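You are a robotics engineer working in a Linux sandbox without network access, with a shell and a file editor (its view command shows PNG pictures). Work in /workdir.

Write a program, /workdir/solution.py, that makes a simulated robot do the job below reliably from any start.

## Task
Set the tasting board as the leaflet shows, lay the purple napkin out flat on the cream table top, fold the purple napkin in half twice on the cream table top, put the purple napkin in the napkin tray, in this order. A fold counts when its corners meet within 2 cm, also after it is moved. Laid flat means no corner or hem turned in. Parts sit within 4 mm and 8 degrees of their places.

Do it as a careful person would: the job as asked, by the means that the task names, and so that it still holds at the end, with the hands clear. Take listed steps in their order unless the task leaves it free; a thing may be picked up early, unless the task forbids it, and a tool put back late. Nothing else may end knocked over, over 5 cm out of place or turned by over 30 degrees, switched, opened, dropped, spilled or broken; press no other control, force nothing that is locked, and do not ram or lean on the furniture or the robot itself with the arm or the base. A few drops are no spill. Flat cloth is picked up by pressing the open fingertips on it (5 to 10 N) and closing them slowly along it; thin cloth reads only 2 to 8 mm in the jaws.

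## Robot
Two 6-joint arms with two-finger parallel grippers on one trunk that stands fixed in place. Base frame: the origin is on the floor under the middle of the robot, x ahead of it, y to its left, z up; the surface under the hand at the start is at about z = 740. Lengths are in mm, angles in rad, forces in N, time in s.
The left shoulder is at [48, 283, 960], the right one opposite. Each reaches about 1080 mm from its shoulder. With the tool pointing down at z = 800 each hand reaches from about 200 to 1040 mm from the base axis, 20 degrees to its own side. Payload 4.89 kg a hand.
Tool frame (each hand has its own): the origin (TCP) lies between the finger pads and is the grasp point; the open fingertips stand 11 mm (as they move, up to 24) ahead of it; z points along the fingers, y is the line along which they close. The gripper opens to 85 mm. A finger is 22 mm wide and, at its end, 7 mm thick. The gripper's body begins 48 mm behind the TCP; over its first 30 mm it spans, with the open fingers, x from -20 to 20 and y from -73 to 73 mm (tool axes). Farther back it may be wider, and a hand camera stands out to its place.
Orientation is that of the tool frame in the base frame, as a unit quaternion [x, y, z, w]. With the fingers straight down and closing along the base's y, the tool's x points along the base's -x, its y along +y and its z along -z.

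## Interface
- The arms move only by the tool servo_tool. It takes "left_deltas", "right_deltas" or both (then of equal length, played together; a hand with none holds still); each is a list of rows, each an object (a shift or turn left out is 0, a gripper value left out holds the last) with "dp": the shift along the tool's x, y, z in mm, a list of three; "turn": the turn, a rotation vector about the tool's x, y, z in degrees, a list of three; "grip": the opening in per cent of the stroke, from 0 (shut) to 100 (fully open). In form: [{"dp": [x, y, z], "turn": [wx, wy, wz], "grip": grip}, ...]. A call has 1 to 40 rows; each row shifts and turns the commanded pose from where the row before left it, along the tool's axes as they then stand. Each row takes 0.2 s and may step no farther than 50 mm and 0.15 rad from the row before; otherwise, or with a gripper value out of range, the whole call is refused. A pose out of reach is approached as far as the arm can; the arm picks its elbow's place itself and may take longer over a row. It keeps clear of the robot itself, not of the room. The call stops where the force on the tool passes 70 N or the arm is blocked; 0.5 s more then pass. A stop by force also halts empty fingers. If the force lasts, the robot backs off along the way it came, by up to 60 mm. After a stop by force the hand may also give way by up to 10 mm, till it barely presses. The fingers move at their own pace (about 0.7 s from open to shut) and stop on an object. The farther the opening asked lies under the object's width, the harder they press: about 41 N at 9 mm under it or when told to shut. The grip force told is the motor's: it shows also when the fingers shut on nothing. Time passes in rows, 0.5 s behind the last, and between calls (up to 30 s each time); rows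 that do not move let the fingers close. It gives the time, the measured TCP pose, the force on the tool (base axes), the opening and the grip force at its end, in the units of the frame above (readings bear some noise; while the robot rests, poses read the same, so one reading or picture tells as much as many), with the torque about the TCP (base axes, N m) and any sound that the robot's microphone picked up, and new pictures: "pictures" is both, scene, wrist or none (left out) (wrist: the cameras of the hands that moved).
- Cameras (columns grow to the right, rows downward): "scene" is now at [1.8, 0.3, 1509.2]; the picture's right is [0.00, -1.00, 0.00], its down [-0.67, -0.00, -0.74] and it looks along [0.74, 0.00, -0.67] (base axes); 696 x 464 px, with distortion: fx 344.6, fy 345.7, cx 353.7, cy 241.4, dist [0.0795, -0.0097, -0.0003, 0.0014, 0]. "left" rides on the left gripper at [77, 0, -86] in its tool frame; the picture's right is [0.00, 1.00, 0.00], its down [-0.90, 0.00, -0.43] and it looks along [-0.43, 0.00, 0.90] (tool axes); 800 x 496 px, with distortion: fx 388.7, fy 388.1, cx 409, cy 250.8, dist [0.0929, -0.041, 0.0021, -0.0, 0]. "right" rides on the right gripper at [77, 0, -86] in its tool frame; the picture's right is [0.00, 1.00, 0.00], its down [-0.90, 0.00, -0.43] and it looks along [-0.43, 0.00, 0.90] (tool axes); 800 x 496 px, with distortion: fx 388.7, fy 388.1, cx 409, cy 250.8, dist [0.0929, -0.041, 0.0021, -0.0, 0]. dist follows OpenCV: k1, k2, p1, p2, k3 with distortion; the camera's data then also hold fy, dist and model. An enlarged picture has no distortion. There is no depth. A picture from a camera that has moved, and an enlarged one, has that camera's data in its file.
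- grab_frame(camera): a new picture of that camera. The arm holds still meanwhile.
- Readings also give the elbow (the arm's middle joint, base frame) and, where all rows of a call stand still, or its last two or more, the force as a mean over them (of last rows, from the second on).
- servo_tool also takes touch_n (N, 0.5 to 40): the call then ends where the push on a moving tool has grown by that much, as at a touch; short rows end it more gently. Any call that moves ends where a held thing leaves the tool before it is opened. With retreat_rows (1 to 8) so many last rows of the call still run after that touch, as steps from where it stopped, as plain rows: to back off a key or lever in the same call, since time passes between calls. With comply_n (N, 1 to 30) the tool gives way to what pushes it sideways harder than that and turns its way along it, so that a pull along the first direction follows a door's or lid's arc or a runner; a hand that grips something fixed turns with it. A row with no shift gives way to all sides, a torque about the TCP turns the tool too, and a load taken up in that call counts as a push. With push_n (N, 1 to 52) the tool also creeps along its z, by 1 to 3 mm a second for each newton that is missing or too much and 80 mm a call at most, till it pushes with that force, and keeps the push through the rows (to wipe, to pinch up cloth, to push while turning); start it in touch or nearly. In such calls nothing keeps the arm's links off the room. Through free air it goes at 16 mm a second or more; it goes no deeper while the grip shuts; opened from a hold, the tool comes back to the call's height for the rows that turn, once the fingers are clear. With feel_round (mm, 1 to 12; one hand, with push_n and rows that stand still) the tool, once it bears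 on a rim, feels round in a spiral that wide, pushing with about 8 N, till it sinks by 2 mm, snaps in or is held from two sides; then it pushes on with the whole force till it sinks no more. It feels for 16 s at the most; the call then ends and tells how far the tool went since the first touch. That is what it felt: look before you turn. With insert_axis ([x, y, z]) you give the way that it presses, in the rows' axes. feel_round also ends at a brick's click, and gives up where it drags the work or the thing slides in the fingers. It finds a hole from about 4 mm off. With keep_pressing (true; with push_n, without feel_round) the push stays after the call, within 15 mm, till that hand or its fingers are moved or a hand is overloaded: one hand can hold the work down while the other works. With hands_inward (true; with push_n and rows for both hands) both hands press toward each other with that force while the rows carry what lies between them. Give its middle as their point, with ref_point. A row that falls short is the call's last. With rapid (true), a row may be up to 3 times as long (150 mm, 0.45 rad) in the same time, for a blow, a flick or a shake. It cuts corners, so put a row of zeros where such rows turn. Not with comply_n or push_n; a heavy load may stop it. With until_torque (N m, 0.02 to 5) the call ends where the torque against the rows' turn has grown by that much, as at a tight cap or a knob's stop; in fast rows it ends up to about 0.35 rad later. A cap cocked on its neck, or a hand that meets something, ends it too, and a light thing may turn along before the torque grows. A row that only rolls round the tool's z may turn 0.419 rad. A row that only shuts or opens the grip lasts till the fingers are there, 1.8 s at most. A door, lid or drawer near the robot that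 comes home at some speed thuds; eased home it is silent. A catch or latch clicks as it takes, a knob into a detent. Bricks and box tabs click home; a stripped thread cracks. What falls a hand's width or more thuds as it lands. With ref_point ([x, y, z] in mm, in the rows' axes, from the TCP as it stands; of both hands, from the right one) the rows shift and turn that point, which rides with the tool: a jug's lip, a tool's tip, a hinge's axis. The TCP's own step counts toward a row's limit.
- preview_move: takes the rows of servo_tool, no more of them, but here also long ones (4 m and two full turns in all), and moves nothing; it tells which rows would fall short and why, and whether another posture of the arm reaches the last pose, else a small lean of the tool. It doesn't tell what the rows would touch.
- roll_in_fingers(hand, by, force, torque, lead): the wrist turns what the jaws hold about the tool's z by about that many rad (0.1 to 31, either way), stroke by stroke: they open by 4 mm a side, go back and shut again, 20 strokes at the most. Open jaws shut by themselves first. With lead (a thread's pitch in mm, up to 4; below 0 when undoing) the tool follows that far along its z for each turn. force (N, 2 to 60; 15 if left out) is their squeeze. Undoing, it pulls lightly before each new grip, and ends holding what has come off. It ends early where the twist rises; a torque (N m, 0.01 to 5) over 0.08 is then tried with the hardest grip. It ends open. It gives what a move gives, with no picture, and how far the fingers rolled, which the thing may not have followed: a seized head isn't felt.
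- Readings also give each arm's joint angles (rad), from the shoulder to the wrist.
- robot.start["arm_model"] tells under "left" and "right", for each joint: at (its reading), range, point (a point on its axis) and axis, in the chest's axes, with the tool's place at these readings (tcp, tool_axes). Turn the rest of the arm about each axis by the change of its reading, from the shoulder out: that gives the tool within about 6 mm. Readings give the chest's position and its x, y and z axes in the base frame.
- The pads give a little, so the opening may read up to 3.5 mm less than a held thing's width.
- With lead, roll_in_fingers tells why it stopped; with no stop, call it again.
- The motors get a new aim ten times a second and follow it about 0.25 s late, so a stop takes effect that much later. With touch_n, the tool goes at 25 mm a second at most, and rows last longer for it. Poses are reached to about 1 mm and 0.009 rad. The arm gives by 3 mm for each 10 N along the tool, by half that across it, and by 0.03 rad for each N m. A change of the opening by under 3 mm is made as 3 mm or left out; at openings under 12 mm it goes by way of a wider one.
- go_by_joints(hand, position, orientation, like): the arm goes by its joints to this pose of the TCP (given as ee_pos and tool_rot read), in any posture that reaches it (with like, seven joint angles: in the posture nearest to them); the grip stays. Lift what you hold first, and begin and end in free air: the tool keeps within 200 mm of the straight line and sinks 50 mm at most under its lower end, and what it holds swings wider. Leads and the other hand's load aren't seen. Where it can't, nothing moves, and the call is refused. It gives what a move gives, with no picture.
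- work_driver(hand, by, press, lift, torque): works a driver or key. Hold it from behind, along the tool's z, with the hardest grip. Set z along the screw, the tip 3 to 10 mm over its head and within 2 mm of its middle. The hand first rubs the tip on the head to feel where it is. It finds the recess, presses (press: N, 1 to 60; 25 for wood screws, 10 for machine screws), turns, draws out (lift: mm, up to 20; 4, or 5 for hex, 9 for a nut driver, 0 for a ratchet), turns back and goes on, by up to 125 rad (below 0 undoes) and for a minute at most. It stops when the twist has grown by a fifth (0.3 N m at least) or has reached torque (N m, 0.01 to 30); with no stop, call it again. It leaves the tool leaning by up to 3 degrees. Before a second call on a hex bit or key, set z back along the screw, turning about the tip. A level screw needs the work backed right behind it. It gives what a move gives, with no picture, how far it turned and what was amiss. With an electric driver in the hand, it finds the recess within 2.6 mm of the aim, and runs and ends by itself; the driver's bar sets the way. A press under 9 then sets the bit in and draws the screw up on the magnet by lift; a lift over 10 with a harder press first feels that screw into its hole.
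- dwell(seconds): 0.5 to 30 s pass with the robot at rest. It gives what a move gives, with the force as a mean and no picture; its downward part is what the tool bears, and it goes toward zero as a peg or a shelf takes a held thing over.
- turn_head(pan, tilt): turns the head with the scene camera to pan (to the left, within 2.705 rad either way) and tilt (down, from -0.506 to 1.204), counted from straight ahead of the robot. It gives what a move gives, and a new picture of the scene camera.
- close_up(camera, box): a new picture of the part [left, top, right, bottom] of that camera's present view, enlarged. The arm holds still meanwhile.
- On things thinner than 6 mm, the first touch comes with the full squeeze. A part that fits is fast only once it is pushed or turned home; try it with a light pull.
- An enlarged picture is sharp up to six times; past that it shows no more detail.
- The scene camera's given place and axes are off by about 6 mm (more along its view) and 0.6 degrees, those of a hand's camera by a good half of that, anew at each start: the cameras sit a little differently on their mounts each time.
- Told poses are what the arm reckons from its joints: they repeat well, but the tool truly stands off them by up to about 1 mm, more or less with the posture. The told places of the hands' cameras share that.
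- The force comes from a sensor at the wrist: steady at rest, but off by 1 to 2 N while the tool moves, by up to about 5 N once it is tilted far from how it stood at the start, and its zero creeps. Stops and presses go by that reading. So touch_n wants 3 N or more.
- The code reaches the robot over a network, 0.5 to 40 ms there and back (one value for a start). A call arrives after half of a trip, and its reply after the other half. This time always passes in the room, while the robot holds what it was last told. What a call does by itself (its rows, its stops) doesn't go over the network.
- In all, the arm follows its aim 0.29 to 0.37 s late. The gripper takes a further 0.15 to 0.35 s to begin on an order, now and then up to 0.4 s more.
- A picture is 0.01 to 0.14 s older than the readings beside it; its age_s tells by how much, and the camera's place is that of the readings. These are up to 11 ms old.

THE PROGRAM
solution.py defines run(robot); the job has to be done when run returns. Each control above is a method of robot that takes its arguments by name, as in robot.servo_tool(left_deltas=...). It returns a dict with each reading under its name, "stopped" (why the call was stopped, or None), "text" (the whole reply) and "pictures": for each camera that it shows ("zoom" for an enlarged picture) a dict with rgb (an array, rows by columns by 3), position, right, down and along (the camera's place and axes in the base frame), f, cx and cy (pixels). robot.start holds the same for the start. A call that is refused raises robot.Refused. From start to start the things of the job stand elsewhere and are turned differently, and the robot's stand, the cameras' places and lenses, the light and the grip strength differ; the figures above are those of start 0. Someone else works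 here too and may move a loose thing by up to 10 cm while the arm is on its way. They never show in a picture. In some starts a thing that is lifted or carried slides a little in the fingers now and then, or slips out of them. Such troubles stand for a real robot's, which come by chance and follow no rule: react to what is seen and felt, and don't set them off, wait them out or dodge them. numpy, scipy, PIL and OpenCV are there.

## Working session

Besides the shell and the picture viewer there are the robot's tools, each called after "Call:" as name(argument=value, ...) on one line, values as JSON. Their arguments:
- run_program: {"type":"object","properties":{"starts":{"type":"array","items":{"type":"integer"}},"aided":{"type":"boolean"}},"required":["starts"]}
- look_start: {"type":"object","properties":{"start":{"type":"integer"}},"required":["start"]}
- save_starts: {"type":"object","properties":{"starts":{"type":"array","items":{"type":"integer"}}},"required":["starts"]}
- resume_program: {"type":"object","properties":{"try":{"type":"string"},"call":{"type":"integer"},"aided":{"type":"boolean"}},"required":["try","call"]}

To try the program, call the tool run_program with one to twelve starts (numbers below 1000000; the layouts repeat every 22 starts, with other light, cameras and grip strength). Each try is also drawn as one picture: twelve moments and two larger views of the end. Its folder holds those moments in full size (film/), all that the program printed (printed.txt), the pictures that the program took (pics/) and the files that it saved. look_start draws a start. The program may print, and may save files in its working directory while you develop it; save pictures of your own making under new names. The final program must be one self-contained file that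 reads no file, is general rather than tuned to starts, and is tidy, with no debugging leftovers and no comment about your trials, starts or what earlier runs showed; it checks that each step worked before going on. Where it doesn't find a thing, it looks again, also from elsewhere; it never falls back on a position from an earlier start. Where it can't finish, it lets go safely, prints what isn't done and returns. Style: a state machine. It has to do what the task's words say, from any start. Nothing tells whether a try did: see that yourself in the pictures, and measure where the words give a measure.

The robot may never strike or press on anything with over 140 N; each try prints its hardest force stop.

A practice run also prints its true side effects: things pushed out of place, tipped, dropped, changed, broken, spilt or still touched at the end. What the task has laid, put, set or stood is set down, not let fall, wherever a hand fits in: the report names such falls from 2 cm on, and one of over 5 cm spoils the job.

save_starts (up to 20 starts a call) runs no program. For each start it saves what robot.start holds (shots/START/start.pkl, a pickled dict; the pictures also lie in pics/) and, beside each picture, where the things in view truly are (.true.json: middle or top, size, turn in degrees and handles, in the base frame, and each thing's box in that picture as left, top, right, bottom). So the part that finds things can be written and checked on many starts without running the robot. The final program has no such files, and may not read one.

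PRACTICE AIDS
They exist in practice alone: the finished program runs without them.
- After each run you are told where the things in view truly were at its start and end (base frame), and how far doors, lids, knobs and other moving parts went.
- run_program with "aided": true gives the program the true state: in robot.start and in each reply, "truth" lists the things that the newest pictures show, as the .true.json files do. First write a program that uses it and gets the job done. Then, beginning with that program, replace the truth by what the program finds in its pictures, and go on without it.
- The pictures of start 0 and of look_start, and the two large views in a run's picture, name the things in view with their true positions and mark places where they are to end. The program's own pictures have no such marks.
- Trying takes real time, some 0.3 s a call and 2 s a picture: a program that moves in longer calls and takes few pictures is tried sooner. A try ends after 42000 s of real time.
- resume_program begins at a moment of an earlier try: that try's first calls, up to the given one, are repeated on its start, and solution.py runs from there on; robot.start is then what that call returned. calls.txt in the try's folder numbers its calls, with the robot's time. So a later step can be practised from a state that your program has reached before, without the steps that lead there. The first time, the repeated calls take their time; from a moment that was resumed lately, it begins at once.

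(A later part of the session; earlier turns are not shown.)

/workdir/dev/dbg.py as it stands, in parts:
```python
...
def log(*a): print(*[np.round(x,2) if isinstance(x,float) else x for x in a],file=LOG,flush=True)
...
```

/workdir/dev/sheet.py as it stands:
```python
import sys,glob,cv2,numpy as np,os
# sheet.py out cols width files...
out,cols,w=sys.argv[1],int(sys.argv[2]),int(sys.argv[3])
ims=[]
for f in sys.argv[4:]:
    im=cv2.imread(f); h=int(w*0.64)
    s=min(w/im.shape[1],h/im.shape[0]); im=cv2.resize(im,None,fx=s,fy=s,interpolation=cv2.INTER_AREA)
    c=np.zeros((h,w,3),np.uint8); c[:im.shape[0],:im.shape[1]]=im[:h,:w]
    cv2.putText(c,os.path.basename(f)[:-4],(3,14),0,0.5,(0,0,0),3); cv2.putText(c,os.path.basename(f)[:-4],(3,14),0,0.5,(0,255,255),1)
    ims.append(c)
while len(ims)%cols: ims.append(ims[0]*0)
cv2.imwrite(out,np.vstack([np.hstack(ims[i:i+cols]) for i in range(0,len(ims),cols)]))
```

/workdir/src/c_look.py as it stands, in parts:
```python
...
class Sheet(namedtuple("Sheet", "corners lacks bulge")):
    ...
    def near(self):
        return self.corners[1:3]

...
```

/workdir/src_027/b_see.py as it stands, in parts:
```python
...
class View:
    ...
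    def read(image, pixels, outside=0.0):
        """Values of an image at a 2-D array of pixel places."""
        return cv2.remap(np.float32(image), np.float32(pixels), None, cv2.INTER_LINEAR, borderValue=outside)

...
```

```bash
cd /workdir; cat src/c_look.py; cat dev/x7.py dev/dbg.py dev/build.sh dev/naps.py dev/fold1.py
```

```text
# ------------------------------------------------------------------ seeing the napkin

class Sheet(namedtuple("Sheet", "corners lacks bulge")):
    """A four-sided outline. Its corners run far left, near left, near right, far right.

    lacks tells by how much the cloth falls short of each corner, bulge how far it strays from a side.
    """

    @property
    def lack(self):
        return self.lacks.max()

    @property
    def centre(self):
        return self.corners.mean(0)

    @property
    def near(self):
        return self.corners[1:3]

    @property
    def far(self):
        return self.corners[[0, 3]]

    @property
    def depths(self):
        return length(self.far - self.near)

    @property
    def widths(self):
        return length(self.corners[[0, 1]] - self.corners[[3, 2]])

    def misfit(self, depth, width):
        return abs(np.r_[self.depths - depth, self.widths - width]).max()

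    def folded_to(self, depth, width):
        """Tells whether the outline is that of a fold of this size whose corners meet."""
        shares = np.r_[self.depths / depth, self.widths / width]
        return shares.min() > 0.87 and shares.max() < 1.085 and self.lack < 25


def table_front(view, guess, y):
    """The x of the table's front edge beside this y, or None."""
    xs = guess + np.arange(-24, 24, 0.5)
    pixels = view.pixels(raised(np.stack(np.meshgrid(xs, y + np.arange(-300, 301, 5)), -1), TABLE))
    light = view.read(view.light, pixels, np.nan)
    rise = np.nan_to_num(light[:, 8:] - light[:, :-8])
    clear = (rise.max(1) > 0.15) & (light[:, -1] > 0.6) & (view.read(view.mask("purple"), pixels).max(1) == 0)
    if clear.sum() < 8:
        return None
    weights = np.maximum(rise[clear] - 0.6 * rise[clear].max(1)[:, None], 0)
    return np.median(weights @ xs[4:-4] / weights.sum(1))


def cloth_outline(view, around, z=TABLE + 2):
    """The outline of the purple cloth on the level z, anticlockwise in steps of 1 mm, or None."""
    steps = np.arange(-330.0, 330.0)
    grid = np.stack(np.meshgrid(steps, steps, indexing="ij"), -1) + around[:2]
    tint = view.saturation * (along(view.hue) @ along(np.mean(HUES["purple"][:2])))
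    purple = view.mask("purple")
    if purple.sum() < 300:
        return None
    inside = view.read(cv2.dilate(np.uint8(purple), np.ones((5, 5))) * tint, view.pixels(raised(grid, z)))
    inside = cv2.morphologyEx(np.uint8(inside > 0.4 * np.median(tint[purple])), cv2.MORPH_CLOSE, np.ones((3, 3)))
    contours = cv2.findContours(inside, cv2.RETR_EXTERNAL, cv2.CHAIN_APPROX_NONE)[0]
    cells = max(contours, key=cv2.contourArea, default=np.zeros((1, 1, 2), np.int32))[:, 0]
    if cv2.contourArea(cells) < 5000:
        return None
    outline = grid[cells[:, 1], cells[:, 0]]
    outline = np.mean([np.roll(outline, shift, 0) for shift in range(-2, 3)], 0)
    way = np.r_[0, np.cumsum(length(np.diff(outline, axis=0)))]
    outline = np.stack([np.interp(np.arange(0, way[-1]), way, part) for part in outline.T], 1)
    return outline if cv2.contourArea(np.float32(outline), oriented=True) > 0 else outline[::-1]


def far_edge(view, tip, side):
    """The x at which the cloth on the table ends ahead of a fingertip that rests on it, or None."""
    xs, ys = tip[0] + np.arange(-15, 100, 0.5), tip[1] + side * np.arange(-70, 12, 2)
    pixels = view.pixels(raised(np.stack(np.meshgrid(xs, ys), -1), TABLE + 1))
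    purple, visible = view.read(view.mask("purple"), pixels) > 0.5, view.visible(pixels)
    lasts = np.where(purple, np.arange(len(xs)), -1)[:, :-6].max(1)
    clear = (lasts > 0) & visible[np.arange(len(ys)), lasts + 6]
    log("FAR", clear.sum(), (xs[lasts] - tip[0])[clear][::4]) #DBG
    return np.median(xs[lasts[clear]]) if clear.sum() >= 3 else None


def in_full_view(view, outline, z):
    """Tells whether the view shows what lies all round the outline."""
    return len(outline) > 0 and view.visible(view.pixels(raised(outline[::4, None] + circle(6)[::6], z))).all()


def straight_part(points):
    """Middle, direction and greatest deviation of the line through points."""
    middle = points.mean(0)
    direction = np.linalg.svd(points - middle, full_matrices=False)[2][0]
    direction *= np.sign(direction @ (points[-1] - points[0]))
    return middle, direction, abs((points - middle) @ turned(direction, 90)).max()


def crossing(first, second):
    """Where two lines, each a point and a direction, meet."""
    steps = np.linalg.lstsq(np.c_[first[1], -second[1]], second[0] - first[0], rcond=None)[0]
    return first[0] + steps[0] * first[1]


def four_sided(outline):
    yaw = wrap(cv2.minAreaRect(np.float32(outline))[2], 90)
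    rings = [np.roll(outline, -np.argmax(outline @ diagonal), 0) for diagonal in along(yaw + np.arange(45, 360, 90))]
    corners = np.array([crossing(straight_part(ring[-85:-22]), straight_part(ring[22:85])) for ring in rings])
    corners = np.clip(corners, outline.min(0) - 100, outline.max(0) + 100)
    away = length(outline[:, None] - corners)
    strays = length(outline[::3, None] - traced(corners, 2)).min(1)
    return Sheet(corners, away.min(0), strays[away[::3].min(1) > 22].max(initial=0))


def near_hem(outline):
    """The stretch of the outline, from left to right, that looks most like a whole hem facing the robot."""
    bends, turns = (wrap(heading(np.roll(outline, -span, 0) - outline) - heading(outline - np.roll(outline, span, 0)))
                    for span in (12, 35))
    tips = np.flatnonzero((bends > 18) & (bends == np.max([np.roll(bends, i) for i in range(-10, 11)], 0)))
    options = [(-np.inf, np.roll(outline, 100 - outline[:, 0].argmin(), 0)[:200])]
    for first, last in permutations(tips, 2):
        steps = (first + np.arange((last - first) % len(outline) + 1)) % len(outline)
        arc = outline[steps]
        if 90 < len(arc) < NAPKIN + 35 and length(arc[-1] - arc[0]) > 80:
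            hull = np.int32(np.sort(cv2.convexHull(np.float32(arc), returnPoints=False).ravel()))
            hull = np.unique(np.r_[0, hull, len(arc) - 1])
            dent = max(((arc[a:b + 1] - arc[a]) @ turned(unit(arc[b] - arc[a]), 90)).max() for a, b in zip(hull, hull[1:]))
            options.append((min(len(arc), NAPKIN) + np.minimum(bends[[first, last]], 80).sum()
                            - 7 * max(dent - 7, 0) - 3.5 * max(turns[steps[55:-55]].max(initial=0) - 62, 0)
                            + 170 * unit(arc[0] - arc[-1])[1], arc))
    return max(options, key=lambda option: option[0])[1]


def inward(outline, tip):
    """The way from a tip of the outline into the cloth."""
    ring = np.roll(outline, -length(outline - tip).argmin(), 0)
    return turned(unit(ring[14] - ring[-14]), 90)

def scoop_v(self, front, ys, top, wipe=0, low=0):
    self.splay = np.clip((300 - ys["left"] + ys["right"] + 2*wipe - 0.6 * abs(ys["left"] + ys["right"])) / 12, 0, 12)
    def pose(hand, x, z, opening, inset):
        lean = 65 - max(SIDE[hand] * ys[hand] - 240, 0) / 10 - 0.3 * max(-16 - x, 0)
        ahead, up = along(lean) * opening / 2
        place = np.array([front + x - 11 * along(self.splay)[1], ys[hand]-SIDE[hand]*inset]) + ahead * along(-SIDE[hand] * self.splay)
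        return self.pointing(hand, place, TABLE + z + up, lean)
    def go(way, opening, step, inset=0):
        return self.arms.follow({hand: [pose(hand, x, z, opening, inset) for x, z in way] for hand in ys}, step, opening)
    wide, narrow, x = top - TABLE + 32, max(top - TABLE + 4, 14), -self.TIP_BACK
    self.arms.travel({hand: pose(hand, -10, 110, wide, wipe) for hand in ys}, grip=wide)
    if not (go([(-52, 30), (-48, -27), (-16, -32)], wide, 35, wipe) and go([(x - 1, -32)], wide, 6, wipe)):
        return False
    for z, share in ((-20, 0.3), (-10-low/2, 0.7), (-1-low, 1.0)):
        go([(x - 1, z)], wide + (narrow - wide) * share, 5, wipe)
    if wipe: go([(x - 1, -1)], narrow, 8, 0)
    go([(x-low/6, 4-low)] * 5, 0, 5)
    for _ in range(2):
        if max(self.arms.width(hand) for hand in ys) > 8:
            self.arms.servo({hand: [{"grip": 0}] for hand in ys})
    return self.holding(ys)

TRIALS=[('A',20,0,0),('B',16,0,0),('C',13,0,0),('D',20,45,0),('E',20,0,7)]
def debug_start(job,state):
    k=int(round(SPY.start['pictures']['scene']['f']*10)); todo=[TRIALS[(k+i)%5] for i in range(5)]; final=(20,16,13)[k//5%3]
    log('VAR',final); print(final)
    fold_once=job.fold_once; edge=job.bring_to_edge
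    def trial():
        if not todo:
            job.bring_to_edge=lambda o,y: edge(final,y)
            try: return fold_once()
            finally: job.bring_to_edge=edge
        name,o,wipe,low=todo.pop(0); job.tries['fold the napkin']=0
        scene,fingers,arms=job.scene,job.fingers,job.arms
        log('TRIAL',name)
        if not edge(o,scene.lane): return job.inspect
        near=job.sheet.near
        ys = {hand: near[:, 1].mean() + SIDE[hand] * max(job.sheet.widths[1] / 2 - 17, 58) for hand in HANDS}
        held=scoop_v(fingers,scene.front,ys,TABLE+6,wipe,low); debug_hands('tried'); log('HELD',held,[arms.width(h) for h in HANDS])
        if held and name in 'AC':
            P={h:arms.pose(h) for h in HANDS}; up={h:p.at(p.tip[:2]+4*AHEAD,p.tip[2]+20) for h,p in P.items()}
            arms.follow({h:[p]*3 for h,p in up.items()},10)
            for d in (2,4,6,8):
                arms.follow({h:[p.at(p.tip[:2]+SIDE[h]*d*LEFT)]*3 for h,p in up.items()},10)
                log('TENSION',d,round(arms.pose('left').tip[1]-arms.pose('right').tip[1],1),arms.reading['left_force'],arms.reading['right_force'])
                if abs(arms.reading['left_force'][1]-arms.reading['right_force'][1])>12: break
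            debug_hands('taut')
            arms.follow({h:[p] for h,p in P.items()},8)
        fingers.let_go(HANDS,-AHEAD,12)
        job.slide((o+15)*AHEAD)
        return job.inspect
    job.fold_once=trial
    return state


# ---- debugging harness (not part of the final program)
import time, pickle, traceback
np.set_printoptions(precision=1, suppress=True, linewidth=200)
LOG=open('log.txt','w'); T0=time.time()
def log(*a): print(*[np.round(x,2) if isinstance(x,float) else x for x in a],file=LOG,flush=True)
class Spy:
    def __init__(s,robot):
        s.r=robot; s.start=robot.start; s.Refused=robot.Refused; s.n=0; s.rec=[]; s.truth={}; s.note('start',{},robot.start)
    def note(s,name,kw,L):
        T=L.get('truth') or []
        if T:
            s.now=T
            for nm in set(t['name'] for t in T):
                new=[t for t in T if t['name']==nm]
                s.truth[nm]=new
        if L.get('pictures'): s.rec.append(dict(n=s.n,cams=list(L['pictures']),**{k:v for k,v in L.items() if k not in('pictures','text','arm_model')}))
        if name in('servo_tool','dwell'):
            hs=[h for h in HANDS if h+'_deltas' in kw] or HANDS
            log(' #%d t%.1f w%.0f'%(s.n,L['time_s'],time.time()-T0),*['%s%s F%s w%.1f g%.0f'%(h[0],L[h+'_ee_pos'],L[h+'_force'],L[h+'_grip_width'],L[h+'_grasp_force']) for h in hs],*[k for k in kw if 'deltas' not in k],(L['stopped'] or '')[:70],*[l[:140] for l in L['text'].split('\n') if any(w in l for w in('reach','clear of','short','sound','thud','click'))])
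        elif name!='start': log(' #%d'%s.n,name,kw.get('camera',''))
    def __getattr__(s,name):
        f=getattr(s.r,name)
        def g(**kw):
            s.n+=1; L=f(**kw)
            s.note(name,kw,L)
            return L
        return g
_Arms=Arms
class Arms(_Arms):
    def __init__(s,robot):
        global SPY
        SPY=Spy(robot); _Arms.__init__(s,SPY)
def tr(name,key='centre'): return [t for t in SPY.truth.get(name,[]) if key in t]
def trpose(t): return np.array([*t['centre'][:2],t['yaw']],float)
def I(a): return np.round(a).astype(int).tolist()
WAYS=(((-160, 185, 10), (-160, 120, 15), (-95, 55, 25), (-12, 30, 30), (42, 9, 30)),((-112, 175, 10), (-100, 132, 12), (-45, 88, 20), (5, 48, 27), (33, 22, 30), (42, 9, 30)))
VARIANT=dict(overhang=24,way=WAYS[0])
def debug_stray(sign):
    for t in getattr(SPY,'now',[]):
        if t['name']=='name sign' and sign is not None and length(sign.centre-t['centre'])<40: log('   TRUE',t['centre'],t['yaw'],t['tilt'],t['foot_top_z'],'err',sign.centre-t['centre'],'yaw',round(heading(sign.axes[0])),'tilt',round(np.degrees(np.arccos(sign.axes[2,2]))))
def debug_napkin(outline,tag='look'):
    for t in getattr(SPY,'now',[]):
        if t['name']=='purple napkin': log('   NAP',tag,I(t['own_corners']),t['lies_open'],t['top_z'])
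def debug_hands(tag):
    SPY.grab_frame(camera='scene'); debug_napkin(None,tag)
def debug_start(job,state): return state
def debug_end(job):
    pickle.dump(SPY.rec,open('rec.pkl','wb')); log('END',time.time()-T0)
_run=run
def run(robot):
    try: _run(robot)
    except Exception:
        log(traceback.format_exc()); print(traceback.format_exc()[-600:]); debug_end(None)
#!/bin/bash
# build.sh [experiment files...] ; no argument: the final program
cd /workdir
if [ $# -eq 0 ]; then cat src/*.py | grep -v '#DBG' > solution.py; else cat src/*.py dev/dbg.py "$@" > solution.py; fi
python3 -m py_compile solution.py && wc -l solution.py
import sys,re,glob,numpy as np,itertools
for f in sorted(glob.glob('/workdir/runs/%s_*/log.txt'%sys.argv[1])):
    if sys.argv[2:] and f.split('start')[1].split('/')[0] not in sys.argv[2:]: continue
    L=open(f).read().split('\n'); print('==',f.split('/')[-2],[l for l in L if l.startswith('VAR')])
    on=False; st=''
    for l in L:
        if l.startswith('STATE'): st=l.split()[1]
        if st in('fold_once','trial'): on=True
        if not on: continue
        if l.startswith('STATE') and st not in('inspect',): print(st)
        m=re.match(r'\s+NAP (.+?) (\[\[.*\]\]) (\S+) (\S+)',l)
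        if m:
            c=np.array(eval(m[2])); o=float(m[3]); d=sorted(round(np.linalg.norm(a-b)) for a,b in itertools.combinations(c,2))
            print('   ',m[1],m[2].replace(' ',''),o,m[4],d[:2] if o>.4 else d[-3:])
        elif l.startswith(('DRAG','STOWED','SHEET','TRIAL')): print('   ',l)
import sys,re,glob,numpy as np
for f in sorted(sum([glob.glob('/workdir/runs/%s_*/log.txt'%r) for r in sys.argv[1:]],[])):
    L=open(f).read().split('\n'); st=''; seq=[]; sh=None; last=None;dr=[]
    for l in L:
        if l.startswith('STATE'):
            st=l.split()[1]
            if st=='fold_once': seq=[]; sh0=sh; dr=[]
        if l.startswith('SHEET'): sh=l
        if l.startswith('DRAG'): dr.append(l.split(' far')[0][5:])
        m=re.match(r'\s+NAP (.+?) (\[\[.*\]\]) (\S+) (\S+)',l)
        if m:
            c=np.array(eval(m[2])); seq.append((m[1],c))
            tags=[t for t,_ in seq]
            if st=='inspect' and 'scooped' in tags and 'over' in tags and last=='fold_once':
                i=tags.index('scooped'); b=seq[i-1][1]; s=seq[i][1]
                far=np.argsort(-b[:,0])[:2]; near=np.argsort(b[:,0])[:2]
                far=far[np.argsort(-b[far,1])]; near=near[np.argsort(-b[near,1])]
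                print(f.split('/')[-2][:12].ljust(12),'z',b[near,2]-740,'x',b[near,0]-570,'scoop near dy',(s-b)[near,1],'far dx',(s-b)[far,0],'| hem',round(b[near[0],1]-b[near[1],1]),round(s[near[0],1]-s[near[1],1]),round(b[far[0],1]-b[far[1],1]),'| L',c[near[0]]-c[far[0]],'R',c[near[1]]-c[far[1]],np.round(np.linalg.norm(c[near]-c[far],axis=1)).astype(int),sh0.split('] ')[-1][:11],*dr)
                seq=[]
        if l.startswith('STATE') and st!='inspect': last=st
```

```bash
cd /workdir; cat > dev/trials.py <<'EOF'
import sys,re,glob,numpy as np
rows=[]
for f in sorted(glob.glob('/workdir/runs/%s_*/log.txt'%sys.argv[1])):
    L=open(f).read().split('\n'); name=None; last=None; cur=None
    for l in L:
        if l.startswith('TRIAL'): name=l.split()[1]; cur=dict(run=f.split('start')[1].split('/')[0],name=name,T=[])
        m=re.match(r'\s+NAP (.+?) (\[\[.*\]\]) (\S+) (\S+)',l)
        if l.startswith('TENSION') and cur: cur['T'].append(l[8:])
        if m:
            c=np.array(eval(m[2]))
            if m[1]=='tried' and cur is not None:
                cur['b']=last; cur['s']=c; rows.append(cur)
            if m[1]=='taut': cur['t']=c
            last=c
for r in sorted(rows,key=lambda r:r['name']):
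    b,s=r['b'],r['s']
    far=np.argsort(-b[:,0])[:2]; near=np.argsort(b[:,0])[:2]
    far=far[np.argsort(-b[far,1])]; near=near[np.argsort(-b[near,1])]
    t=r.get('t')
    print(r['name'],r['run'].ljust(4),'z',b[near,2]-740,'x',b[near,0]-570,'dy',(s-b)[near,1],'s.x',s[near,0]-570,'s.z',s[near,2]-740,'far dx',(s-b)[far,0],'hem',b[near[0],1]-b[near[1],1],s[near[0],1]-s[near[1],1],'' if t is None else ('taut',int(t[near[0],1]-t[near[1],1]),(t-b)[far,0].tolist(),len(r['T'])))
EOF
python3 dev/trials.py 028; python3 dev/naps.py 028 | grep -v -E "TRIAL|tried|taut" | awk '/^==/{print} /scooped|over|DRAG|in tray|STOWED/{print}' | head -120
```

```text
A 0    z [-16 -10] x [-19 -17] dy [-8  3] s.x [-26 -20] s.z [14 13] far dx [-2  0] hem 290 279 ('taut', 294, [-3, -1], 4)
A 30   z [ -4 -10] x [-20 -19] dy [0 0] s.x [-19 -20] s.z [12 12] far dx [0 0] hem 286 286 ('taut', 300, [-2, -1], 4)
A 300  z [ -6 -15] x [-20 -19] dy [0 4] s.x [-21 -25] s.z [12 12] far dx [-1 -3] hem 290 286 ('taut', 300, [-5, -9], 4)
A 301  z [-8 -9] x [-22 -23] dy [-1  6] s.x [-22 -25] s.z [13 15] far dx [ 0 -1] hem 286 279 ('taut', 293, [-2, -3], 4)
A 303  z [-18 -12] x [-20 -19] dy [-2  3] s.x [-23 -21] s.z [ 8 12] far dx [-3  0] hem 290 285 ('taut', 299, [-4, -2], 4)
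A 305  z [-10 -15] x [-18 -12] dy [-1  0] s.x [-19  -9] s.z [10  6] far dx [0 0] hem 290 289 ('taut', 303, [0, 0], 4)
A 311  z [-10  -8] x [-17 -16] dy [-1  1] s.x [-19 -18] s.z [12 12] far dx [0 0] hem 293 291 ('taut', 303, [-1, -1], 4)
A 314  z [-15  -7] x [-21 -20] dy [-6  0] s.x [-23 -20] s.z [13 11] far dx [-1 -1] hem 283 277 ('taut', 284, [-5, -4], 4)
A 316  z [-16 -16] x [ -5 -17] dy [-4  1] s.x [ -3 -24] s.z [ 2 14] far dx [-3 -1] hem 292 287 ('taut', 295, [-9, -2], 4)
A 319  z [-3 -3] x [-20 -21] dy [1 0] s.x [-19 -20] s.z [11 12] far dx [0 0] hem 290 291 ('taut', 302, [-3, -3], 4)
A 35   z [-14  -1] x [-19 -18] dy [0 0] s.x [-21 -18] s.z [12 11] far dx [0 0] hem 289 289 ('taut', 299, [0, -1], 3)
B 0    z [-9 -5] x [-16 -17] dy [-1  0] s.x [-18 -17] s.z [11 11] far dx [0 1] hem 290 289 
B 30   z [-1 -5] x [-16 -17] dy [0 0] s.x [-14 -17] s.z [ 9 11] far dx [0 0] hem 289 289 
B 300  z [-4 -9] x [-19 -16] dy [1 8] s.x [-19 -21] s.z [12 12] far dx [-1 -6] hem 287 280 
B 301  z [-2 -6] x [-19 -18] dy [0 1] s.x [-17 -17] s.z [11 12] far dx [0 0] hem 286 285 
B 303  z [-5 -6] x [-20 -16] dy [-1  1] s.x [-20 -17] s.z [12 10] far dx [0 0] hem 290 288 
B 305  z [-2 -9] x [-17 -11] dy [0 0] s.x [-16 -12] s.z [9 7] far dx [0 0] hem 290 290 
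B 311  z [-9 -8] x [-16 -11] dy [0 0] s.x [-17 -12] s.z [11  8] far dx [0 0] hem 292 292 
B 314  z [-6 -4] x [-15 -15] dy [-1  0] s.x [-14 -14] s.z [10 10] far dx [0 0] hem 282 281 
B 316  z [-7  8] x [-14 -11] dy [-1  8] s.x [-15  -4] s.z [10  4] far dx [0 0] hem 290 281 
B 319  z [ 0 -2] x [-19 -17] dy [-1  0] s.x [-17 -16] s.z [10 10] far dx [0 0] hem 290 289 
B 35   z [-9  1] x [-17 -18] dy [ 0 -1] s.x [-18 -18] s.z [11 11] far dx [0 0] hem 289 290 
C 0    z [-7 -2] x [-13 -12] dy [0 1] s.x [-14 -11] s.z [9 8] far dx [0 0] hem 289 288 ('taut', 301, [0, 0], 4)
C 30   z [ 0 -4] x [-13 -14] dy [ 0 -1] s.x [-12 -14] s.z [7 9] far dx [0 0] hem 291 292 ('taut', 302, [-1, -1], 3)
C 300  z [-1 -9] x [-14 -16] dy [0 9] s.x [-13 -22] s.z [ 8 13] far dx [ 0 -2] hem 288 279 ('taut', 293, [-4, -6], 4)
C 301  z [ 8 -8] x [-17 -12] dy [-1  0] s.x [-16 -13] s.z [10  9] far dx [0 0] hem 290 289 ('taut', 304, [-1, -1], 4)
C 303  z [ 0 -3] x [-18 -12] dy [1 0] s.x [-16 -13] s.z [10  8] far dx [0 0] hem 289 290 ('taut', 299, [-1, 0], 3)
C 305  z [ 2 -4] x [-11 -12] dy [0 0] s.x [-11 -10] s.z [7 7] far dx [0 0] hem 292 292 ('taut', 303, [0, -1], 3)
C 311  z [-7 -2] x [-13  -9] dy [0 0] s.x [-14  -9] s.z [9 7] far dx [0 0] hem 291 291 ('taut', 303, [0, -1], 4)
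C 314  z [-7 -4] x [-19 -14] dy [0 0] s.x [-19 -13] s.z [11  9] far dx [0 0] hem 282 282 ('taut', 298, [0, -1], 4)
C 316  z [ 0 -5] x [-13 -14] dy [0 1] s.x [-11 -14] s.z [8 9] far dx [0 0] hem 295 294 ('taut', 303, [-1, 0], 3)
C 319  z [ 0 -1] x [-15 -14] dy [0 0] s.x [-14 -13] s.z [9 9] far dx [0 0] hem 289 289 ('taut', 304, [-2, -3], 4)
C 35   z [-7  5] x [-15 -14] dy [-3  2] s.x [-17  -3] s.z [11  4] far dx [-1  1] hem 291 286 ('taut', 291, [-3, 0], 2)
D 0    z [-12  -8] x [-17 -17] dy [-7 -5] s.x [-23 -14] s.z [14 10] far dx [-2  2] hem 294 292 
D 30   z [ -5 -12] x [-21 -19] dy [ 2 -3] s.x [-20 -19] s.z [12 12] far dx [0 0] hem 284 289 
D 300  z [-15 -19] x [-16 -15] dy [-44 -36] s.x [-10 -15] s.z [-49   0] far dx [-28  10] hem 290 282 
D 301  z [-11 -14] x [-22 -17] dy [-53 -44] s.x [ -9 -18] s.z [-56  -1] far dx [-40   2] hem 291 282 
D 303  z [-8 -9] x [-21 -19] dy [-53 -44] s.x [-13 -17] s.z [-55   0] far dx [-40   4] hem 290 281 
D 305  z [ -8 -12] x [-19 -14] dy [-55 -43] s.x [-13 -12] s.z [-54  -5] far dx [-40   2] hem 294 282 
D 311  z [-11  -8] x [-17 -13] dy [-1  1] s.x [-18 -14] s.z [12 10] far dx [-1  0] hem 295 293 
D 314  z [-16  -6] x [-20 -20] dy [2 1] s.x [-22 -19] s.z [13 12] far dx [0 0] hem 290 291 
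D 316  z [-12 -13] x [ -2 -17] dy [5 1] s.x [-18 -18] s.z [10 12] far dx [ 0 -1] hem 291 295 
D 319  z [-3 -3] x [-21 -23] dy [1 0] s.x [-19 -21] s.z [11 13] far dx [0 0] hem 293 294 
D 35   z [-24 -10] x [-13 -19] dy [0 2] s.x [-25 -21] s.z [14 13] far dx [0 0] hem 294 292 
E 0    z [-10  -7] x [-17 -17] dy [-8  1] s.x [-24 -18] s.z [11  7] far dx [-6 -1] hem 293 284 
E 30   z [-5 -9] x [-21 -19] dy [-1 -2] s.x [-23 -20] s.z [9 8] far dx [-4 -2] hem 287 288 
E 300  z [-12 -20] x [-17 -16] dy [1 5] s.x [-23 -29] s.z [7 6] far dx [-4 -7] hem 292 288 
E 301  z [ -6 -12] x [-20 -17] dy [-1  9] s.x [-22 -25] s.z [8 6] far dx [ -2 -43] hem 292 282 
E 303  z [-22  -9] x [-17 -16] dy [-7  5] s.x [ -3 -22] s.z [-3  9] far dx [-12  -5] hem 291 279 
E 305  z [-10 -15] x [-17 -11] dy [-1 -2] s.x [-19  -7] s.z [3 0] far dx [0 0] hem 288 289 
E 311  z [-12  -8] x [-16 -13] dy [-3  0] s.x [-22 -15] s.z [8 2] far dx [-3 -1] hem 296 293 
E 314  z [-14  -5] x [-20 -19] dy [-17  -1] s.x [-27 -19] s.z [8 6] far dx [-19  -4] hem 291 275 
E 316  z [-15 -12] x [ -6 -16] dy [-3  1] s.x [ -6 -24] s.z [-2 11] far dx [-5 -5] hem 292 288 
E 319  z [-6 -8] x [-18 -19] dy [-1  0] s.x [-21 -20] s.z [7 9] far dx [-2 -2] hem 291 290 
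E 35   z [-13   3] x [-18 -15] dy [ 0 -4] s.x [-22 -19] s.z [8 3] far dx [-1 -6] hem 287 291 
== 028_start0 ['VAR 13']
    scooped [[557,150,749],[559,-142,748],[852,-144,741],[850,147,741]] 0.98 749.0 [291, 292]
    over [[841,142,761],[843,-137,759],[855,-143,741],[850,147,741]] 0.51 761.0 [22, 22]
    DRAG [0.  3.1] far [849. 851.] depth [10.1  9.3]
    scooped [[837,-5,742],[550,4,753],[551,2,752],[837,-6,741]] 0.49 753.0 [1, 2]
    over [[840,-4,743],[822,-2,770],[821,-5,770],[839,-5,741]] 0.25 770.0 [33, 34, 34]
    DRAG [-1.   2.2] far [844.1 837.4] depth [16.5 16.9]
    scooped [[545,141,743],[542,142,744],[544,146,750],[546,142,740]] 0.25 760.0 [7, 9, 11]
    in tray [[690,454,760],[692,455,766],[699,458,771],[691,454,758]] 0.24 777.0 [9, 15, 16]
    STOWED [148.9 153.3] [150.9 151. ] 4.45 1.79 [-1.4 -5.2] -22.62
== 028_start191 ['VAR 13']
== 028_start30 ['VAR 13']
    scooped [[854,165,741],[849,-127,741],[556,-125,749],[559,166,749]] 0.98 749.0 [291, 292]
    over [[856,164,741],[852,-127,741],[845,-128,761],[845,166,759]] 0.49 761.0 [21, 21]
    DRAG [  0.  -12.4] far [853.4 851.4] depth [9.6 8.3]
    over [[858,164,741],[847,-127,741],[833,-126,761],[845,167,759]] 0.51 761.0 [22, 24]
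    DRAG [4.1 9.8] far [853.4 839. ] depth [9.6 8.3]
    over [[862,163,741],[849,-127,741],[842,-127,762],[849,167,759]] 0.51 762.0 [22, 23]
    DRAG [  0.  -12.6] far [857.5 848.8] depth [9.6 8.3]
    scooped [[841,4,741],[554,16,751],[552,14,753],[844,6,741]] 0.51 753.0 [3, 4]
    over [[849,6,741],[824,8,768],[825,7,768],[852,8,742]] 0.26 769.0 [37, 37, 38]
    DRAG [2.1 6.3] far [844.9 842.6] depth [16.8 17.5]
    scooped [[545,156,738],[549,155,751],[547,158,743],[543,154,739]] 0.27 756.0 [9, 13, 14]
    in tray [[787,465,756],[794,469,767],[786,468,760],[786,463,758]] 0.25 777.0 [11, 13, 14]
    STOWED [149.2 152.4] [153.2 148.9] 4.11 2.07 [2.  0.7] -26.45
== 028_start300 ['VAR 16']
    scooped [[546,137,754],[548,-141,753],[834,-158,748],[839,121,758]] 0.96 758.0 [278, 279]
    scooped [[847,140,741],[839,-148,741],[546,-142,754],[552,137,750]] 0.96 755.0 [279, 288]
    over [[851,139,741],[842,-147,741],[835,-136,770],[835,142,765]] 0.49 770.0 [29, 32]
    DRAG [ 4.6 -0.9] far [845.4 842.8] depth [12.9 13.3]
    scooped [[551,-3,752],[840,-12,741],[833,5,741],[549,-7,753]] 0.49 754.0 [5, 18]
    over [[825,-9,769],[844,-11,741],[838,4,741],[825,-13,769]] 0.25 772.0 [34, 34, 35]
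    DRAG [4.3 1.1] far [842.4 843. ] depth [15.7 18.4]
    scooped [[545,-144,749],[544,-133,743],[549,-149,738],[543,-139,743]] 0.25 757.0 [13, 13, 17]
    in tray [[773,316,769],[777,330,759],[768,317,755],[774,324,762]] 0.25 778.0 [15, 16, 18]
    STOWED [148.9 149. ] [151.7 155.3] 6.08 2.24 [ 5.6 -3.5] -18.5
== 028_start301 ['VAR 20']
    scooped [[842,160,741],[846,-132,741],[551,-143,752],[549,141,753]] 0.99 753.0 [284, 292]
    over [[853,164,741],[843,-128,741],[835,-132,764],[831,154,770]] 0.5 770.0 [25, 38]
    DRAG [  8.5 -10.9] far [843.8 846.5] depth [16.9 14.7]
    over [[858,163,741],[838,-129,741],[824,-132,765],[839,152,768]] 0.51 768.0 [28, 35]
    DRAG [3.1 3.3] far [852.3 835.6] depth [16.9 14.7]
    scooped [[551,2,752],[841,-1,741],[847,0,741],[558,3,750]] 0.5 752.0 [6, 7]
    over [[831,-6,770],[841,-2,741],[849,-1,743],[831,-4,761]] 0.25 770.0 [26, 31, 33]
    DRAG [1.7 1.7] far [848.2 843.8] depth [16.  18.2]
    scooped [[548,-138,745],[558,-141,740],[550,-142,742],[552,-139,744]] 0.26 760.0 [7, 8, 12]
    in tray [[830,271,759],[880,328,745],[829,265,755],[833,268,757]] 0.25 774.0 [77, 77, 82]
    STOWED [149.  152.4] [152.5 148.9] 3.95 2.46 [4.3 5.2] -20.17
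== 028_start303 ['VAR 16']
    scooped [[847,157,741],[844,-135,741],[554,-142,751],[553,151,750]] 0.98 751.0 [290, 292]
    over [[854,156,741],[843,-135,741],[833,-136,765],[839,154,764]] 0.51 765.0 [26, 28]
    DRAG [ 6.2 -3.6] far [844.9 846.8] depth [ 9.8 17. ]
    scooped [[550,8,753],[838,3,741],[842,6,742],[551,3,753]] 0.5 753.0 [5, 5]
    over [[826,7,772],[842,3,741],[846,6,743],[826,2,768]] 0.24 772.0 [32, 35, 35]
    DRAG [2.4 0.7] far [841.7 845.7] depth [16.2 15.2]
    scooped [[544,-141,748],[550,-134,741],[547,-137,743],[543,-136,747]] 0.25 759.0 [7, 9, 12]
    in tray [[712,267,768],[710,274,757],[708,271,761],[709,272,766]] 0.24 776.0 [9, 9, 13]
    STOWED [153.6 152.8] [153.5 151.8] 4.31 2.17 [-5.7  3. ] -21.71
== 028_start305 ['VAR 20']
    scooped [[845,164,741],[551,159,750],[562,-134,746],[835,-122,754]] 0.97 754.0 [273, 286]
    over [[849,164,741],[834,155,763],[828,-127,753],[844,-126,742]] 0.51 763.0 [19, 28]
    DRAG [4.7 1.8] far [844.1 842.5] depth [14.4 15.5]
    scooped [[841,4,741],[833,7,742],[544,21,754],[549,13,752]] 0.51 757.0 [9, 10]
    over [[848,5,741],[842,8,743],[823,13,772],[822,5,769]] 0.26 772.0 [35, 38, 41]
    DRAG [3.1 8.8] far [841.6 837.2] depth [16.1 15.7]
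    over [[856,6,741],[851,9,743],[831,15,772],[830,7,769]] 0.26 772.0 [36, 38, 41]
    DRAG [4.1 8.1] far [844.7 846. ] depth [16.1 15.7]
    over [[863,7,741],[858,10,743],[838,15,774],[837,7,771]] 0.26 774.0 [37, 40, 42]
    DRAG [4.6 7.2] far [848.8 854.1] depth [16.1 15.7]
    scooped [[544,152,738],[548,150,741],[542,149,748],[549,152,747]] 0.26 759.0 [9, 10, 11]
    in tray [[651,375,752],[654,373,756],[654,373,769],[662,382,769]] 0.25 777.0 [17, 18, 21]
    STOWED [153.7 148. ] [152.5 149.5] 8.53 2.16 [-3.1 -0.4] -25.52
== 028_start311 ['VAR 13']
    scooped [[557,146,749],[558,-146,749],[849,-152,748],[851,135,746]] 0.97 753.0 [287, 291]
    over [[842,136,762],[836,-146,761],[851,-151,746],[852,135,745]] 0.5 762.0 [20, 22]
    DRAG [  0.  -15.8] far [849.7 845.4] depth [ 9.5 10.7]
    over [[843,134,761],[821,-145,761],[850,-151,746],[853,134,746]] 0.5 761.0 [18, 33]
    DRAG [ 0.  19.4] far [849.7 829.6] depth [ 9.5 10.7]
    over [[842,135,762],[841,-145,761],[851,-152,742],[853,134,746]] 0.5 762.0 [19, 23]
    DRAG [  0.  -14.8] far [849.7 849. ] depth [ 9.5 10.7]
    scooped [[549,0,754],[838,2,742],[843,4,741],[554,1,751]] 0.5 754.0 [5, 6]
    over [[823,1,771],[840,3,743],[845,4,741],[822,2,768]] 0.25 772.0 [33, 36, 37]
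    DRAG [3.8 1.9] far [840.1 845.7] depth [17.  16.7]
    scooped [[544,-140,742],[550,-138,741],[545,-140,740],[549,-142,744]] 0.26 764.0 [6, 6, 6]
    in tray [[753,290,760],[758,289,758],[755,289,755],[759,282,763]] 0.25 776.0 [9, 10, 11]
    STOWED [149.1 150.1] [148.5 149.9] 5.36 1.43 [ 1.5 -5.2] -24.03
== 028_start314 ['VAR 13']
    scooped [[842,128,741],[846,-166,741],[556,-167,749],[552,107,751]] 0.98 751.0 [274, 290]
    over [[849,128,741],[847,-166,741],[842,-169,760],[844,107,765]] 0.49 765.0 [20, 32]
    DRAG [ -1.4 -13.2] far [850.2 848.5] depth [9.8 8.4]
    over [[854,126,741],[846,-166,741],[830,-170,761],[843,107,764]] 0.51 764.0 [26, 32]
    DRAG [ 4.8 13. ] far [848.8 835.4] depth [9.8 8.4]
    over [[859,126,741],[849,-167,741],[842,-169,761],[848,106,764]] 0.5 764.0 [21, 32]
    DRAG [0.  1.6] far [853.6 848.3] depth [9.8 8.4]
    scooped [[551,-32,752],[843,-24,741],[846,-21,741],[564,-20,747]] 0.5 755.0 [4, 18]
    over [[826,-33,768],[842,-23,740],[845,-21,742],[825,-20,753]] 0.27 768.0 [23, 34, 34]
    DRAG [2.6 7.7] far [844.9 842.8] depth [17.3 17.2]
    over [[829,-33,770],[842,-24,741],[846,-21,742],[828,-20,754]] 0.27 770.0 [22, 33, 35]
    DRAG [1.2 1.7] far [847.5 850.5] depth [17.3 17.2]
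    scooped [[549,-158,755],[551,-165,736],[546,-168,740],[552,-165,753]] 0.27 757.0 [17, 18, 20]
    in tray [[716,199,771],[755,248,745],[709,189,763],[717,191,765]] 0.25 774.0 [68, 71, 77]
    STOWED [152.2 149.4] [149.8 148.8] 5.71 1.66 [ 3.6 -2.1] -25.03
== 028_start316 ['VAR 16']
    scooped [[550,167,753],[560,-109,748],[838,-132,741],[840,160,741]] 0.97 753.0 [276, 279]
    scooped [[844,171,741],[828,-112,741],[548,-126,753],[551,165,753]] 0.99 753.0 [281, 283]
    scooped [[842,-132,741],[828,153,749],[547,164,754],[547,-125,753]] 1.0 754.0 [281, 285]
    scooped [[554,-126,749],[564,164,745],[851,164,741],[850,-129,742]] 1.0 749.0 [287, 290]
    over [[841,-124,765],[840,168,754],[856,165,741],[851,-128,742]] 0.52 765.0 [21, 25]
    DRAG [ 3.8 -1.2] far [851.2 851.1] depth [12.4 12.9]
    scooped [[552,14,752],[840,19,751],[840,10,741],[550,16,752]] 0.51 752.0 [3, 13]
    over [[825,13,766],[846,17,745],[846,11,740],[825,15,770]] 0.26 770.0 [33, 33, 37]
    DRAG [-0.1  2.7] far [844.5 843.5] depth [17.  17.5]
    scooped [[546,157,747],[550,153,745],[550,158,743],[547,156,748]] 0.26 756.0 [6, 6, 6]
    in tray [[790,467,766],[794,464,764],[790,467,758],[791,465,768]] 0.25 773.0 [8, 8, 10]
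    STOWED [151.2 148.8] [149.9 148.1] 3.43 1.86 [-1.3 -2.2] -25.51
== 028_start319 ['VAR 16']
    scooped [[848,211,741],[832,-72,741],[553,-87,751],[553,208,750]] 1.0 751.0 [280, 283]
    over [[850,211,741],[832,-72,741],[833,-83,766],[836,210,765]] 0.52 766.0 [27, 28]
    DRAG [3.1 0.9] far [847.5 842.2] depth [14.1 12. ]
    scooped [[842,23,741],[562,40,746],[548,28,754],[839,25,742]] 0.51 756.0 [4, 20]
```

```bash
cd /workdir; grep -n -B6 -A1 "DRAG" runs/028_start311/log.txt | cut -c1-220 | head -40; ls runs/028_start311/pics | grep png | tail -42 | tr '\n' ' '; sed -n 1,184p src/b_see.py
```

```text
608- #418 grab_frame scene
609-   NAP over [[842, 136, 762], [836, -146, 761], [851, -151, 746], [852, 135, 745]] 0.5 762.0
610- #419 t805.5 w3311 l[844.3, 120.1, 772.8] F[-1.0, -0.2, -0.1] w1.6 g31 pictures 
611-FAR 0 []
612- #420 t806.5 w3321 r[839.2, -130.2, 772.8] F[-0.6, 0.5, -0.6] w1.6 g32 pictures 
613-FAR 5 [-3.5 -4. ]
614:DRAG [  0.  -15.8] far [849.7 845.4] depth [ 9.5 10.7]
615- #421 t813.4 w3389 l[846.1, 118.9, 771.5] F[-0.8, -0.3, -0.1] w1.6 g32 r[824.0, -130.1, 771.8] F[-0.8, 0.6, -0.6] w1.6 g32 
616- #422 grab_frame scene
617-   NAP over [[843, 134, 761], [821, -145, 761], [850, -151, 746], [853, 134, 746]] 0.5 761.0
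618- #423 t814.3 w3401 l[846.2, 119.0, 771.3] F[-0.6, 0.2, -0.1] w1.6 g32 pictures 
619-FAR 0 []
620- #424 t815.3 w3412 r[824.0, -130.1, 771.9] F[-0.6, 0.3, -0.5] w1.6 g32 pictures 
621-FAR 6 [30.  31.5]
622:DRAG [ 0.  19.4] far [849.7 829.6] depth [ 9.5 10.7]
623- #425 t822.3 w3486 l[845.1, 120.0, 772.0] F[-0.9, -0.4, -0.5] w1.6 g32 r[843.6, -130.5, 772.3] F[-0.9, 0.6, -0.4] w1.6 g32 
624- #426 grab_frame scene
625-   NAP over [[842, 135, 762], [841, -145, 761], [851, -152, 742], [853, 134, 746]] 0.5 762.0
626- #427 t823.2 w3497 l[845.1, 119.8, 772.2] F[-0.7, -0.3, -0.3] w1.6 g32 pictures 
627-FAR 0 []
628- #428 t824.1 w3507 r[843.5, -130.3, 772.3] F[-1.1, 0.6, -0.1] w1.6 g32 pictures 
629-FAR 6 [-3. 13.]
630:DRAG [  0.  -14.8] far [849.7 849. ] depth [ 9.5 10.7]
631- #429 t825.7 w3521 l[852.8, 119.7, 773.9] F[-1.0, -0.4, -0.4] w22.2 g0 r[851.8, -131.1, 774.3] F[-0.8, 0.7, -1.1] w22.2 g0 
--
675- #461 grab_frame scene
676-   NAP over [[823, 1, 771], [840, 3, 743], [845, 4, 741], [822, 2, 768]] 0.25 772.0
677- #462 t900.9 w4033 l[824.0, -11.0, 775.8] F[-0.9, -0.7, 1.4] w2.0 g32 pictures 
678-FAR 27 [25.5 25.  24.5 23.5 23.5 23.  24.5]
679- #463 t901.9 w4046 r[831.7, -124.3, 776.4] F[-1.0, 0.7, 0.0] w2.0 g32 pictures 
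680-FAR 20 [21.5 21.5 22.  22.  22.5]
681:DRAG [3.8 1.9] far [840.1 845.7] depth [17.  16.7]
682- #464 t903.5 w4060 l[831.3, -11.1, 777.2] F[-0.9, -0.5, -0.6] w21.8 g0 r[839.4, -123.8, 778.4] F[-1.0, 1.0, -0.5] w21.8 g0 
326_left.png 335_scene.png 341_scene.png 353_left.png 363_left.png 373_scene.png 384_left.png 394_left.png 402_scene.png 413_left.png 423_left.png 431_scene.png 437_scene.png 449_left.png 459_left.png 467_scene.png 469_scene.png 470_left.png 471_right.png 473_scene.png 474_left.png 475_right.png 477_scene.png 478_left.png 479_right.png 484_left.png 493_left.png 503_left.png 511_scene.png 513_scene.png 514_left.png 515_right.png 520_left.png 528_left.png 537_left.png 545_scene.png 548_left.png 550_scene.png 554_left.png 555_left.png 558_right.png 566_right.png 

# ------------------------------------------------------------------ seeing

HUES = {"purple": (28, 75, 0.2), "blue": (100, 150, 0.35), "green": (-158, -108, 0.24),
        "yellow": (-97, -72, 0.45), "wood": (-68, -41, 0.25), "brown": (-46, 15, 0.1),
        "red": (-22, 8, 0.55)}            # hue from, hue to, least saturation
CELL = 4.0
GRID = np.stack(np.meshgrid(np.arange(500, 1200, CELL), np.arange(-860, 860, CELL), indexing="ij"), -1)
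Fit = namedtuple("Fit", "pose support count")


class View:
    """A picture with its camera. Colours are taken relative to the cream table top."""

    def __init__(self, picture, shift=0.0):
        self.origin = np.array(picture["position"], float) + shift
        self.axes = np.array([picture["right"], picture["down"], picture["along"]], float)
        self.focal = np.array([picture["f"], picture.get("fy", picture["f"])], float)
        self.middle = np.array([picture["cx"], picture["cy"]], float)
        self.lens = np.array(picture.get("dist", np.zeros(5)), float)
        raw = np.asarray(picture["rgb"], np.float32)
        self.rgb = cv2.GaussianBlur(raw / self.cream(raw), (0, 0), 0.7)
        red, green, blue = cv2.split(np.log(self.rgb + 0.02))
        self.hue = np.degrees(np.arctan2(blue - green, red - green))
        self.saturation = np.hypot(blue - green, red - green)
        self.light, self.peak = self.rgb.min(2), self.rgb.max(2)
        self.hidden = self.robot_parts()

    def robot_parts(self):
        """Mask of what is dark grey and reaches into the picture from its border."""
        grey = np.uint8((self.peak < 0.42) & (self.saturation < 0.24))
        _, labels = cv2.connectedComponents(cv2.morphologyEx(grey, cv2.MORPH_OPEN, np.ones((7, 7))))
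        border = np.r_[labels[0], labels[-1], labels[:, 0], labels[:, -1]]
        parts = cv2.dilate(np.uint8(np.isin(labels, border[border > 0])), np.ones((9, 9)))
        return parts | cv2.dilate(parts, np.ones((31, 31))) & (self.saturation < 0.4) & (self.peak < 0.72) & (self.hue > 70)

    @staticmethod
    def cream(raw):
        pixels = raw[::3, ::3].reshape(-1, 3) + 1
        red, green, blue = pixels.T
        pale = pixels[(green > 90) & (abs(red / green - 1.1) < 0.14) & (abs(blue / green - 0.86) < 0.14)]
        if len(pale) < 200:
            return np.float32([210, 195, 165])
        low, high = np.percentile(pale[:, 1], [40, 80])
        return np.median(pale[(pale[:, 1] >= low) & (pale[:, 1] <= high)], 0)

    def pixels(self, points):
        seen = (np.asarray(points, float) - self.origin) @ self.axes.T
        x, y = (np.clip(seen[..., i] / np.maximum(seen[..., 2], 1), -1.7, 1.7) for i in (0, 1))
        k1, k2, p1, p2, k3 = self.lens
        r2 = np.minimum(x * x + y * y, 3)
        gain = 1 + k1 * r2 + k2 * r2 ** 2 + k3 * r2 ** 3
        return self.middle + self.focal * np.stack([x * gain + 2 * p1 * x * y + p2 * (r2 + 2 * x * x),
                                                    y * gain + 2 * p2 * x * y + p1 * (r2 + 2 * y * y)], -1)

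    def rays(self, pixels):
        bent = (np.asarray(pixels, float).reshape(-1, 1, 2) - self.middle) / self.focal
        return unit(raised(cv2.undistortPoints(bent, np.eye(3), self.lens).reshape(-1, 2), 1.0) @ self.axes)

    def points(self, pixels, z):
        """Where the rays through these pixels reach the height z."""
        rays = self.rays(pixels)
        return self.origin + rays * ((z - self.origin[2]) / rays[:, 2])[:, None]

    @staticmethod
    def read(image, pixels, outside=0.0):
        """Values of an image at a 2-D array of pixel places."""
        return cv2.remap(np.float32(image), np.float32(pixels), None, cv2.INTER_LINEAR, borderValue=outside)

    def visible(self, pixels):
        return self.read(self.hidden, pixels, 1.0) < 0.01

    def hide(self, points):
        """Leave the outline of these 3-D points out of all later searches."""
        hull = cv2.convexHull(np.int32(self.pixels(points)))
        cv2.fillConvexPoly(self.hidden, hull, 1)
        cv2.polylines(self.hidden, [hull], True, 1, 7)

    def mask(self, name):
        if name == "cream":
            return (self.saturation < 0.17) & (self.light > 0.55)
        low, high, least = HUES[name]
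        found = (self.hue > low) & (self.hue < high) & (self.saturation > least)
        if name == "red":
            return found & ((self.peak > 0.5) | (self.saturation > 1))
        if name == "blue":
            return found & (self.light < 0.5)
        return found & (self.peak < 0.62) if name == "brown" else found

    def shows(self, name, points, slack):
        """The share of these 3-D points that have the colour within so many mm of them."""
        size = 2 * int(slack * self.focal[0] / length(points.mean(0) - self.origin)) + 1
        pixels = self.pixels(points)[None]
        visible = self.visible(pixels)
        return self.read(cv2.dilate(np.uint8(self.mask(name)), np.ones((size, size))), pixels)[visible].sum() / max(visible.sum(), 1)


def evidence(views, name, points, miss=-1):
    """For a 2-D array of 3-D points: 1 where the views show the colour, miss where not, 0 unseen."""
    votes = seen = 0.0
    for view in views:
        pixels = view.pixels(points)
        visible = view.visible(pixels)
        votes = votes + visible * (miss + (1 - miss) * view.read(view.mask(name), pixels))
        seen = seen + visible
    return np.float32(votes / np.maximum(seen, 1))


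def best_match(chart, size, yaws, margin=16):
    """Score and pose of the rectangle that the chart's evidence fills best and exceeds least."""
    half = int(length(np.array(size)) / 2 + margin) // int(CELL) + 1
    cells = CELL * np.moveaxis(np.mgrid[-half:half + 1, -half:half + 1], 0, -1)
    matches = []
    for yaw in yaws:
        away = gap(cells, np.array([0, 0, yaw]), size)
        inside, around = away < 0, (away > 4) & (away < 4 + margin)
        kernel = np.float32(inside / inside.sum() - 0.5 * around / around.sum())
        score = cv2.filter2D(chart, -1, kernel, borderType=cv2.BORDER_CONSTANT)
        matches.append((score.max(), np.r_[GRID.reshape(-1, 2)[score.argmax()], yaw]))
    return max(matches, key=lambda match: match[0])


def edge_offsets(view, points, tangents, span):
    """Search across an outline for the step from dark inside to light outside.

    Gives the outline's normals in the picture, the offsets of the steps in pixels, the pixels
    per mm, which points are in view and which of them have a step.
    """
    pixels = view.pixels(points)
    normals = unit(view.pixels(points + tangents) - pixels)[:, ::-1] * [1, -1]
    scale = view.focal[0] / np.maximum((points - view.origin) @ view.axes[2], 1)
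    far = int(min(span * scale.max(), 40)) + 4
    steps = np.arange(-far, far + 0.1, 0.5)
    lines = pixels[:, None] + steps[:, None] * normals[:, None]
    profile = view.read(view.light, lines)
    rise = (profile[:, 4:] - profile[:, :-4]) * view.visible(lines[:, 2:-2])
    steps = steps[2:-2]
    near = np.exp(-0.5 * (steps / (span * scale[:, None] + 1)) ** 2)
    rows, best = np.arange(len(points)), np.clip((rise * near).argmax(1), 1, len(steps) - 2)
    before, peak, after = (rise[rows, best + i] for i in (-1, 0, 1))
    offsets = steps[best] + np.clip(0.25 * (after - before) / np.maximum(2 * peak - before - after, 1e-6), -1, 1)
    visible = view.visible(pixels[None])[0]
    return normals, offsets, scale, visible, visible & (peak > 0.035)


def silhouette(view, shape, step):
    """Points and tangents along the edges that bound a convex 3-D shape in a view."""
    seen = (shape - view.origin) @ view.axes.T
    hull = shape[cv2.convexHull(np.float32(1000 * seen[:, :2] / np.maximum(seen[:, 2:], 1)),
                                returnPoints=False).ravel()]
    points, tangents = [], []
    for a, b in zip(hull, np.roll(hull, -1, 0)):
        count = int(length(b - a) / step) + 1
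        points.append(a + (b - a) * (np.arange(count)[:, None] + 0.5) / count)
        tangents.append(np.tile(unit(b - a), (count, 1)))
    return np.vstack(points), np.vstack(tangents)


def fit(views, shapes, pose, spans=(12, 8, 4, 2, 1.5), free=(1, 1, 0, 1), step=4.0):
    """Move a thing, made of convex shapes darker than their surround, onto its edges in the views.

    free tells which of x, y, z and yaw may change; a change of z comes back as a fourth value.
    """
    state, free = np.array([pose[0], pose[1], 0, pose[2]], float), np.array(free, bool)
    support = count = 0
    for span in spans:
        slopes, misses, count = [], [], 0
        for view in views:
            parts = [silhouette(view, placed(shape, state[[0, 1, 3]]) + [0, 0, state[2]], step) for shape in shapes]
            points, tangents = (np.vstack(part) for part in zip(*parts))
            normals, offsets, scale, visible, found = edge_offsets(view, points, tangents, span)
            swing = np.radians(1) * raised(turned(points[:, :2] - state[:2], 90), 0)
            moves = [view.pixels(points + move) - view.pixels(points) for move in (*np.eye(3), swing)]
            slopes.append(((np.stack(moves, 1) * normals[:, None]).sum(-1) / scale[:, None])[found])
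            misses.append((offsets / scale)[found])
            count += visible.sum()
        slopes, misses, change = np.vstack(slopes)[:, free], np.concatenate(misses), np.zeros(free.sum())
        for tolerance in np.geomspace(span, span / 4, 6):
            weighted = slopes.T / (1 + ((misses - slopes @ change) / tolerance) ** 2) ** 2
            change = np.linalg.solve(weighted @ slopes + 0.3 * np.eye(len(change)), weighted @ misses)
        state[free] += change
        support = (abs(misses - slopes @ change) < (1.2 if len(views) == 1 else 3.5)).sum() / max(count, 1)
    return Fit(state[[0, 1, 3, 2]] if free[2] else state[[0, 1, 3]], support, count)
```

```bash
cd /workdir; P=runs/028_start311/pics; python3 dev/sheet.py /tmp/s1.png 2 800 $P/470_left.png $P/471_right.png $P/475_right.png $P/479_right.png
```

```text
(no output)
```

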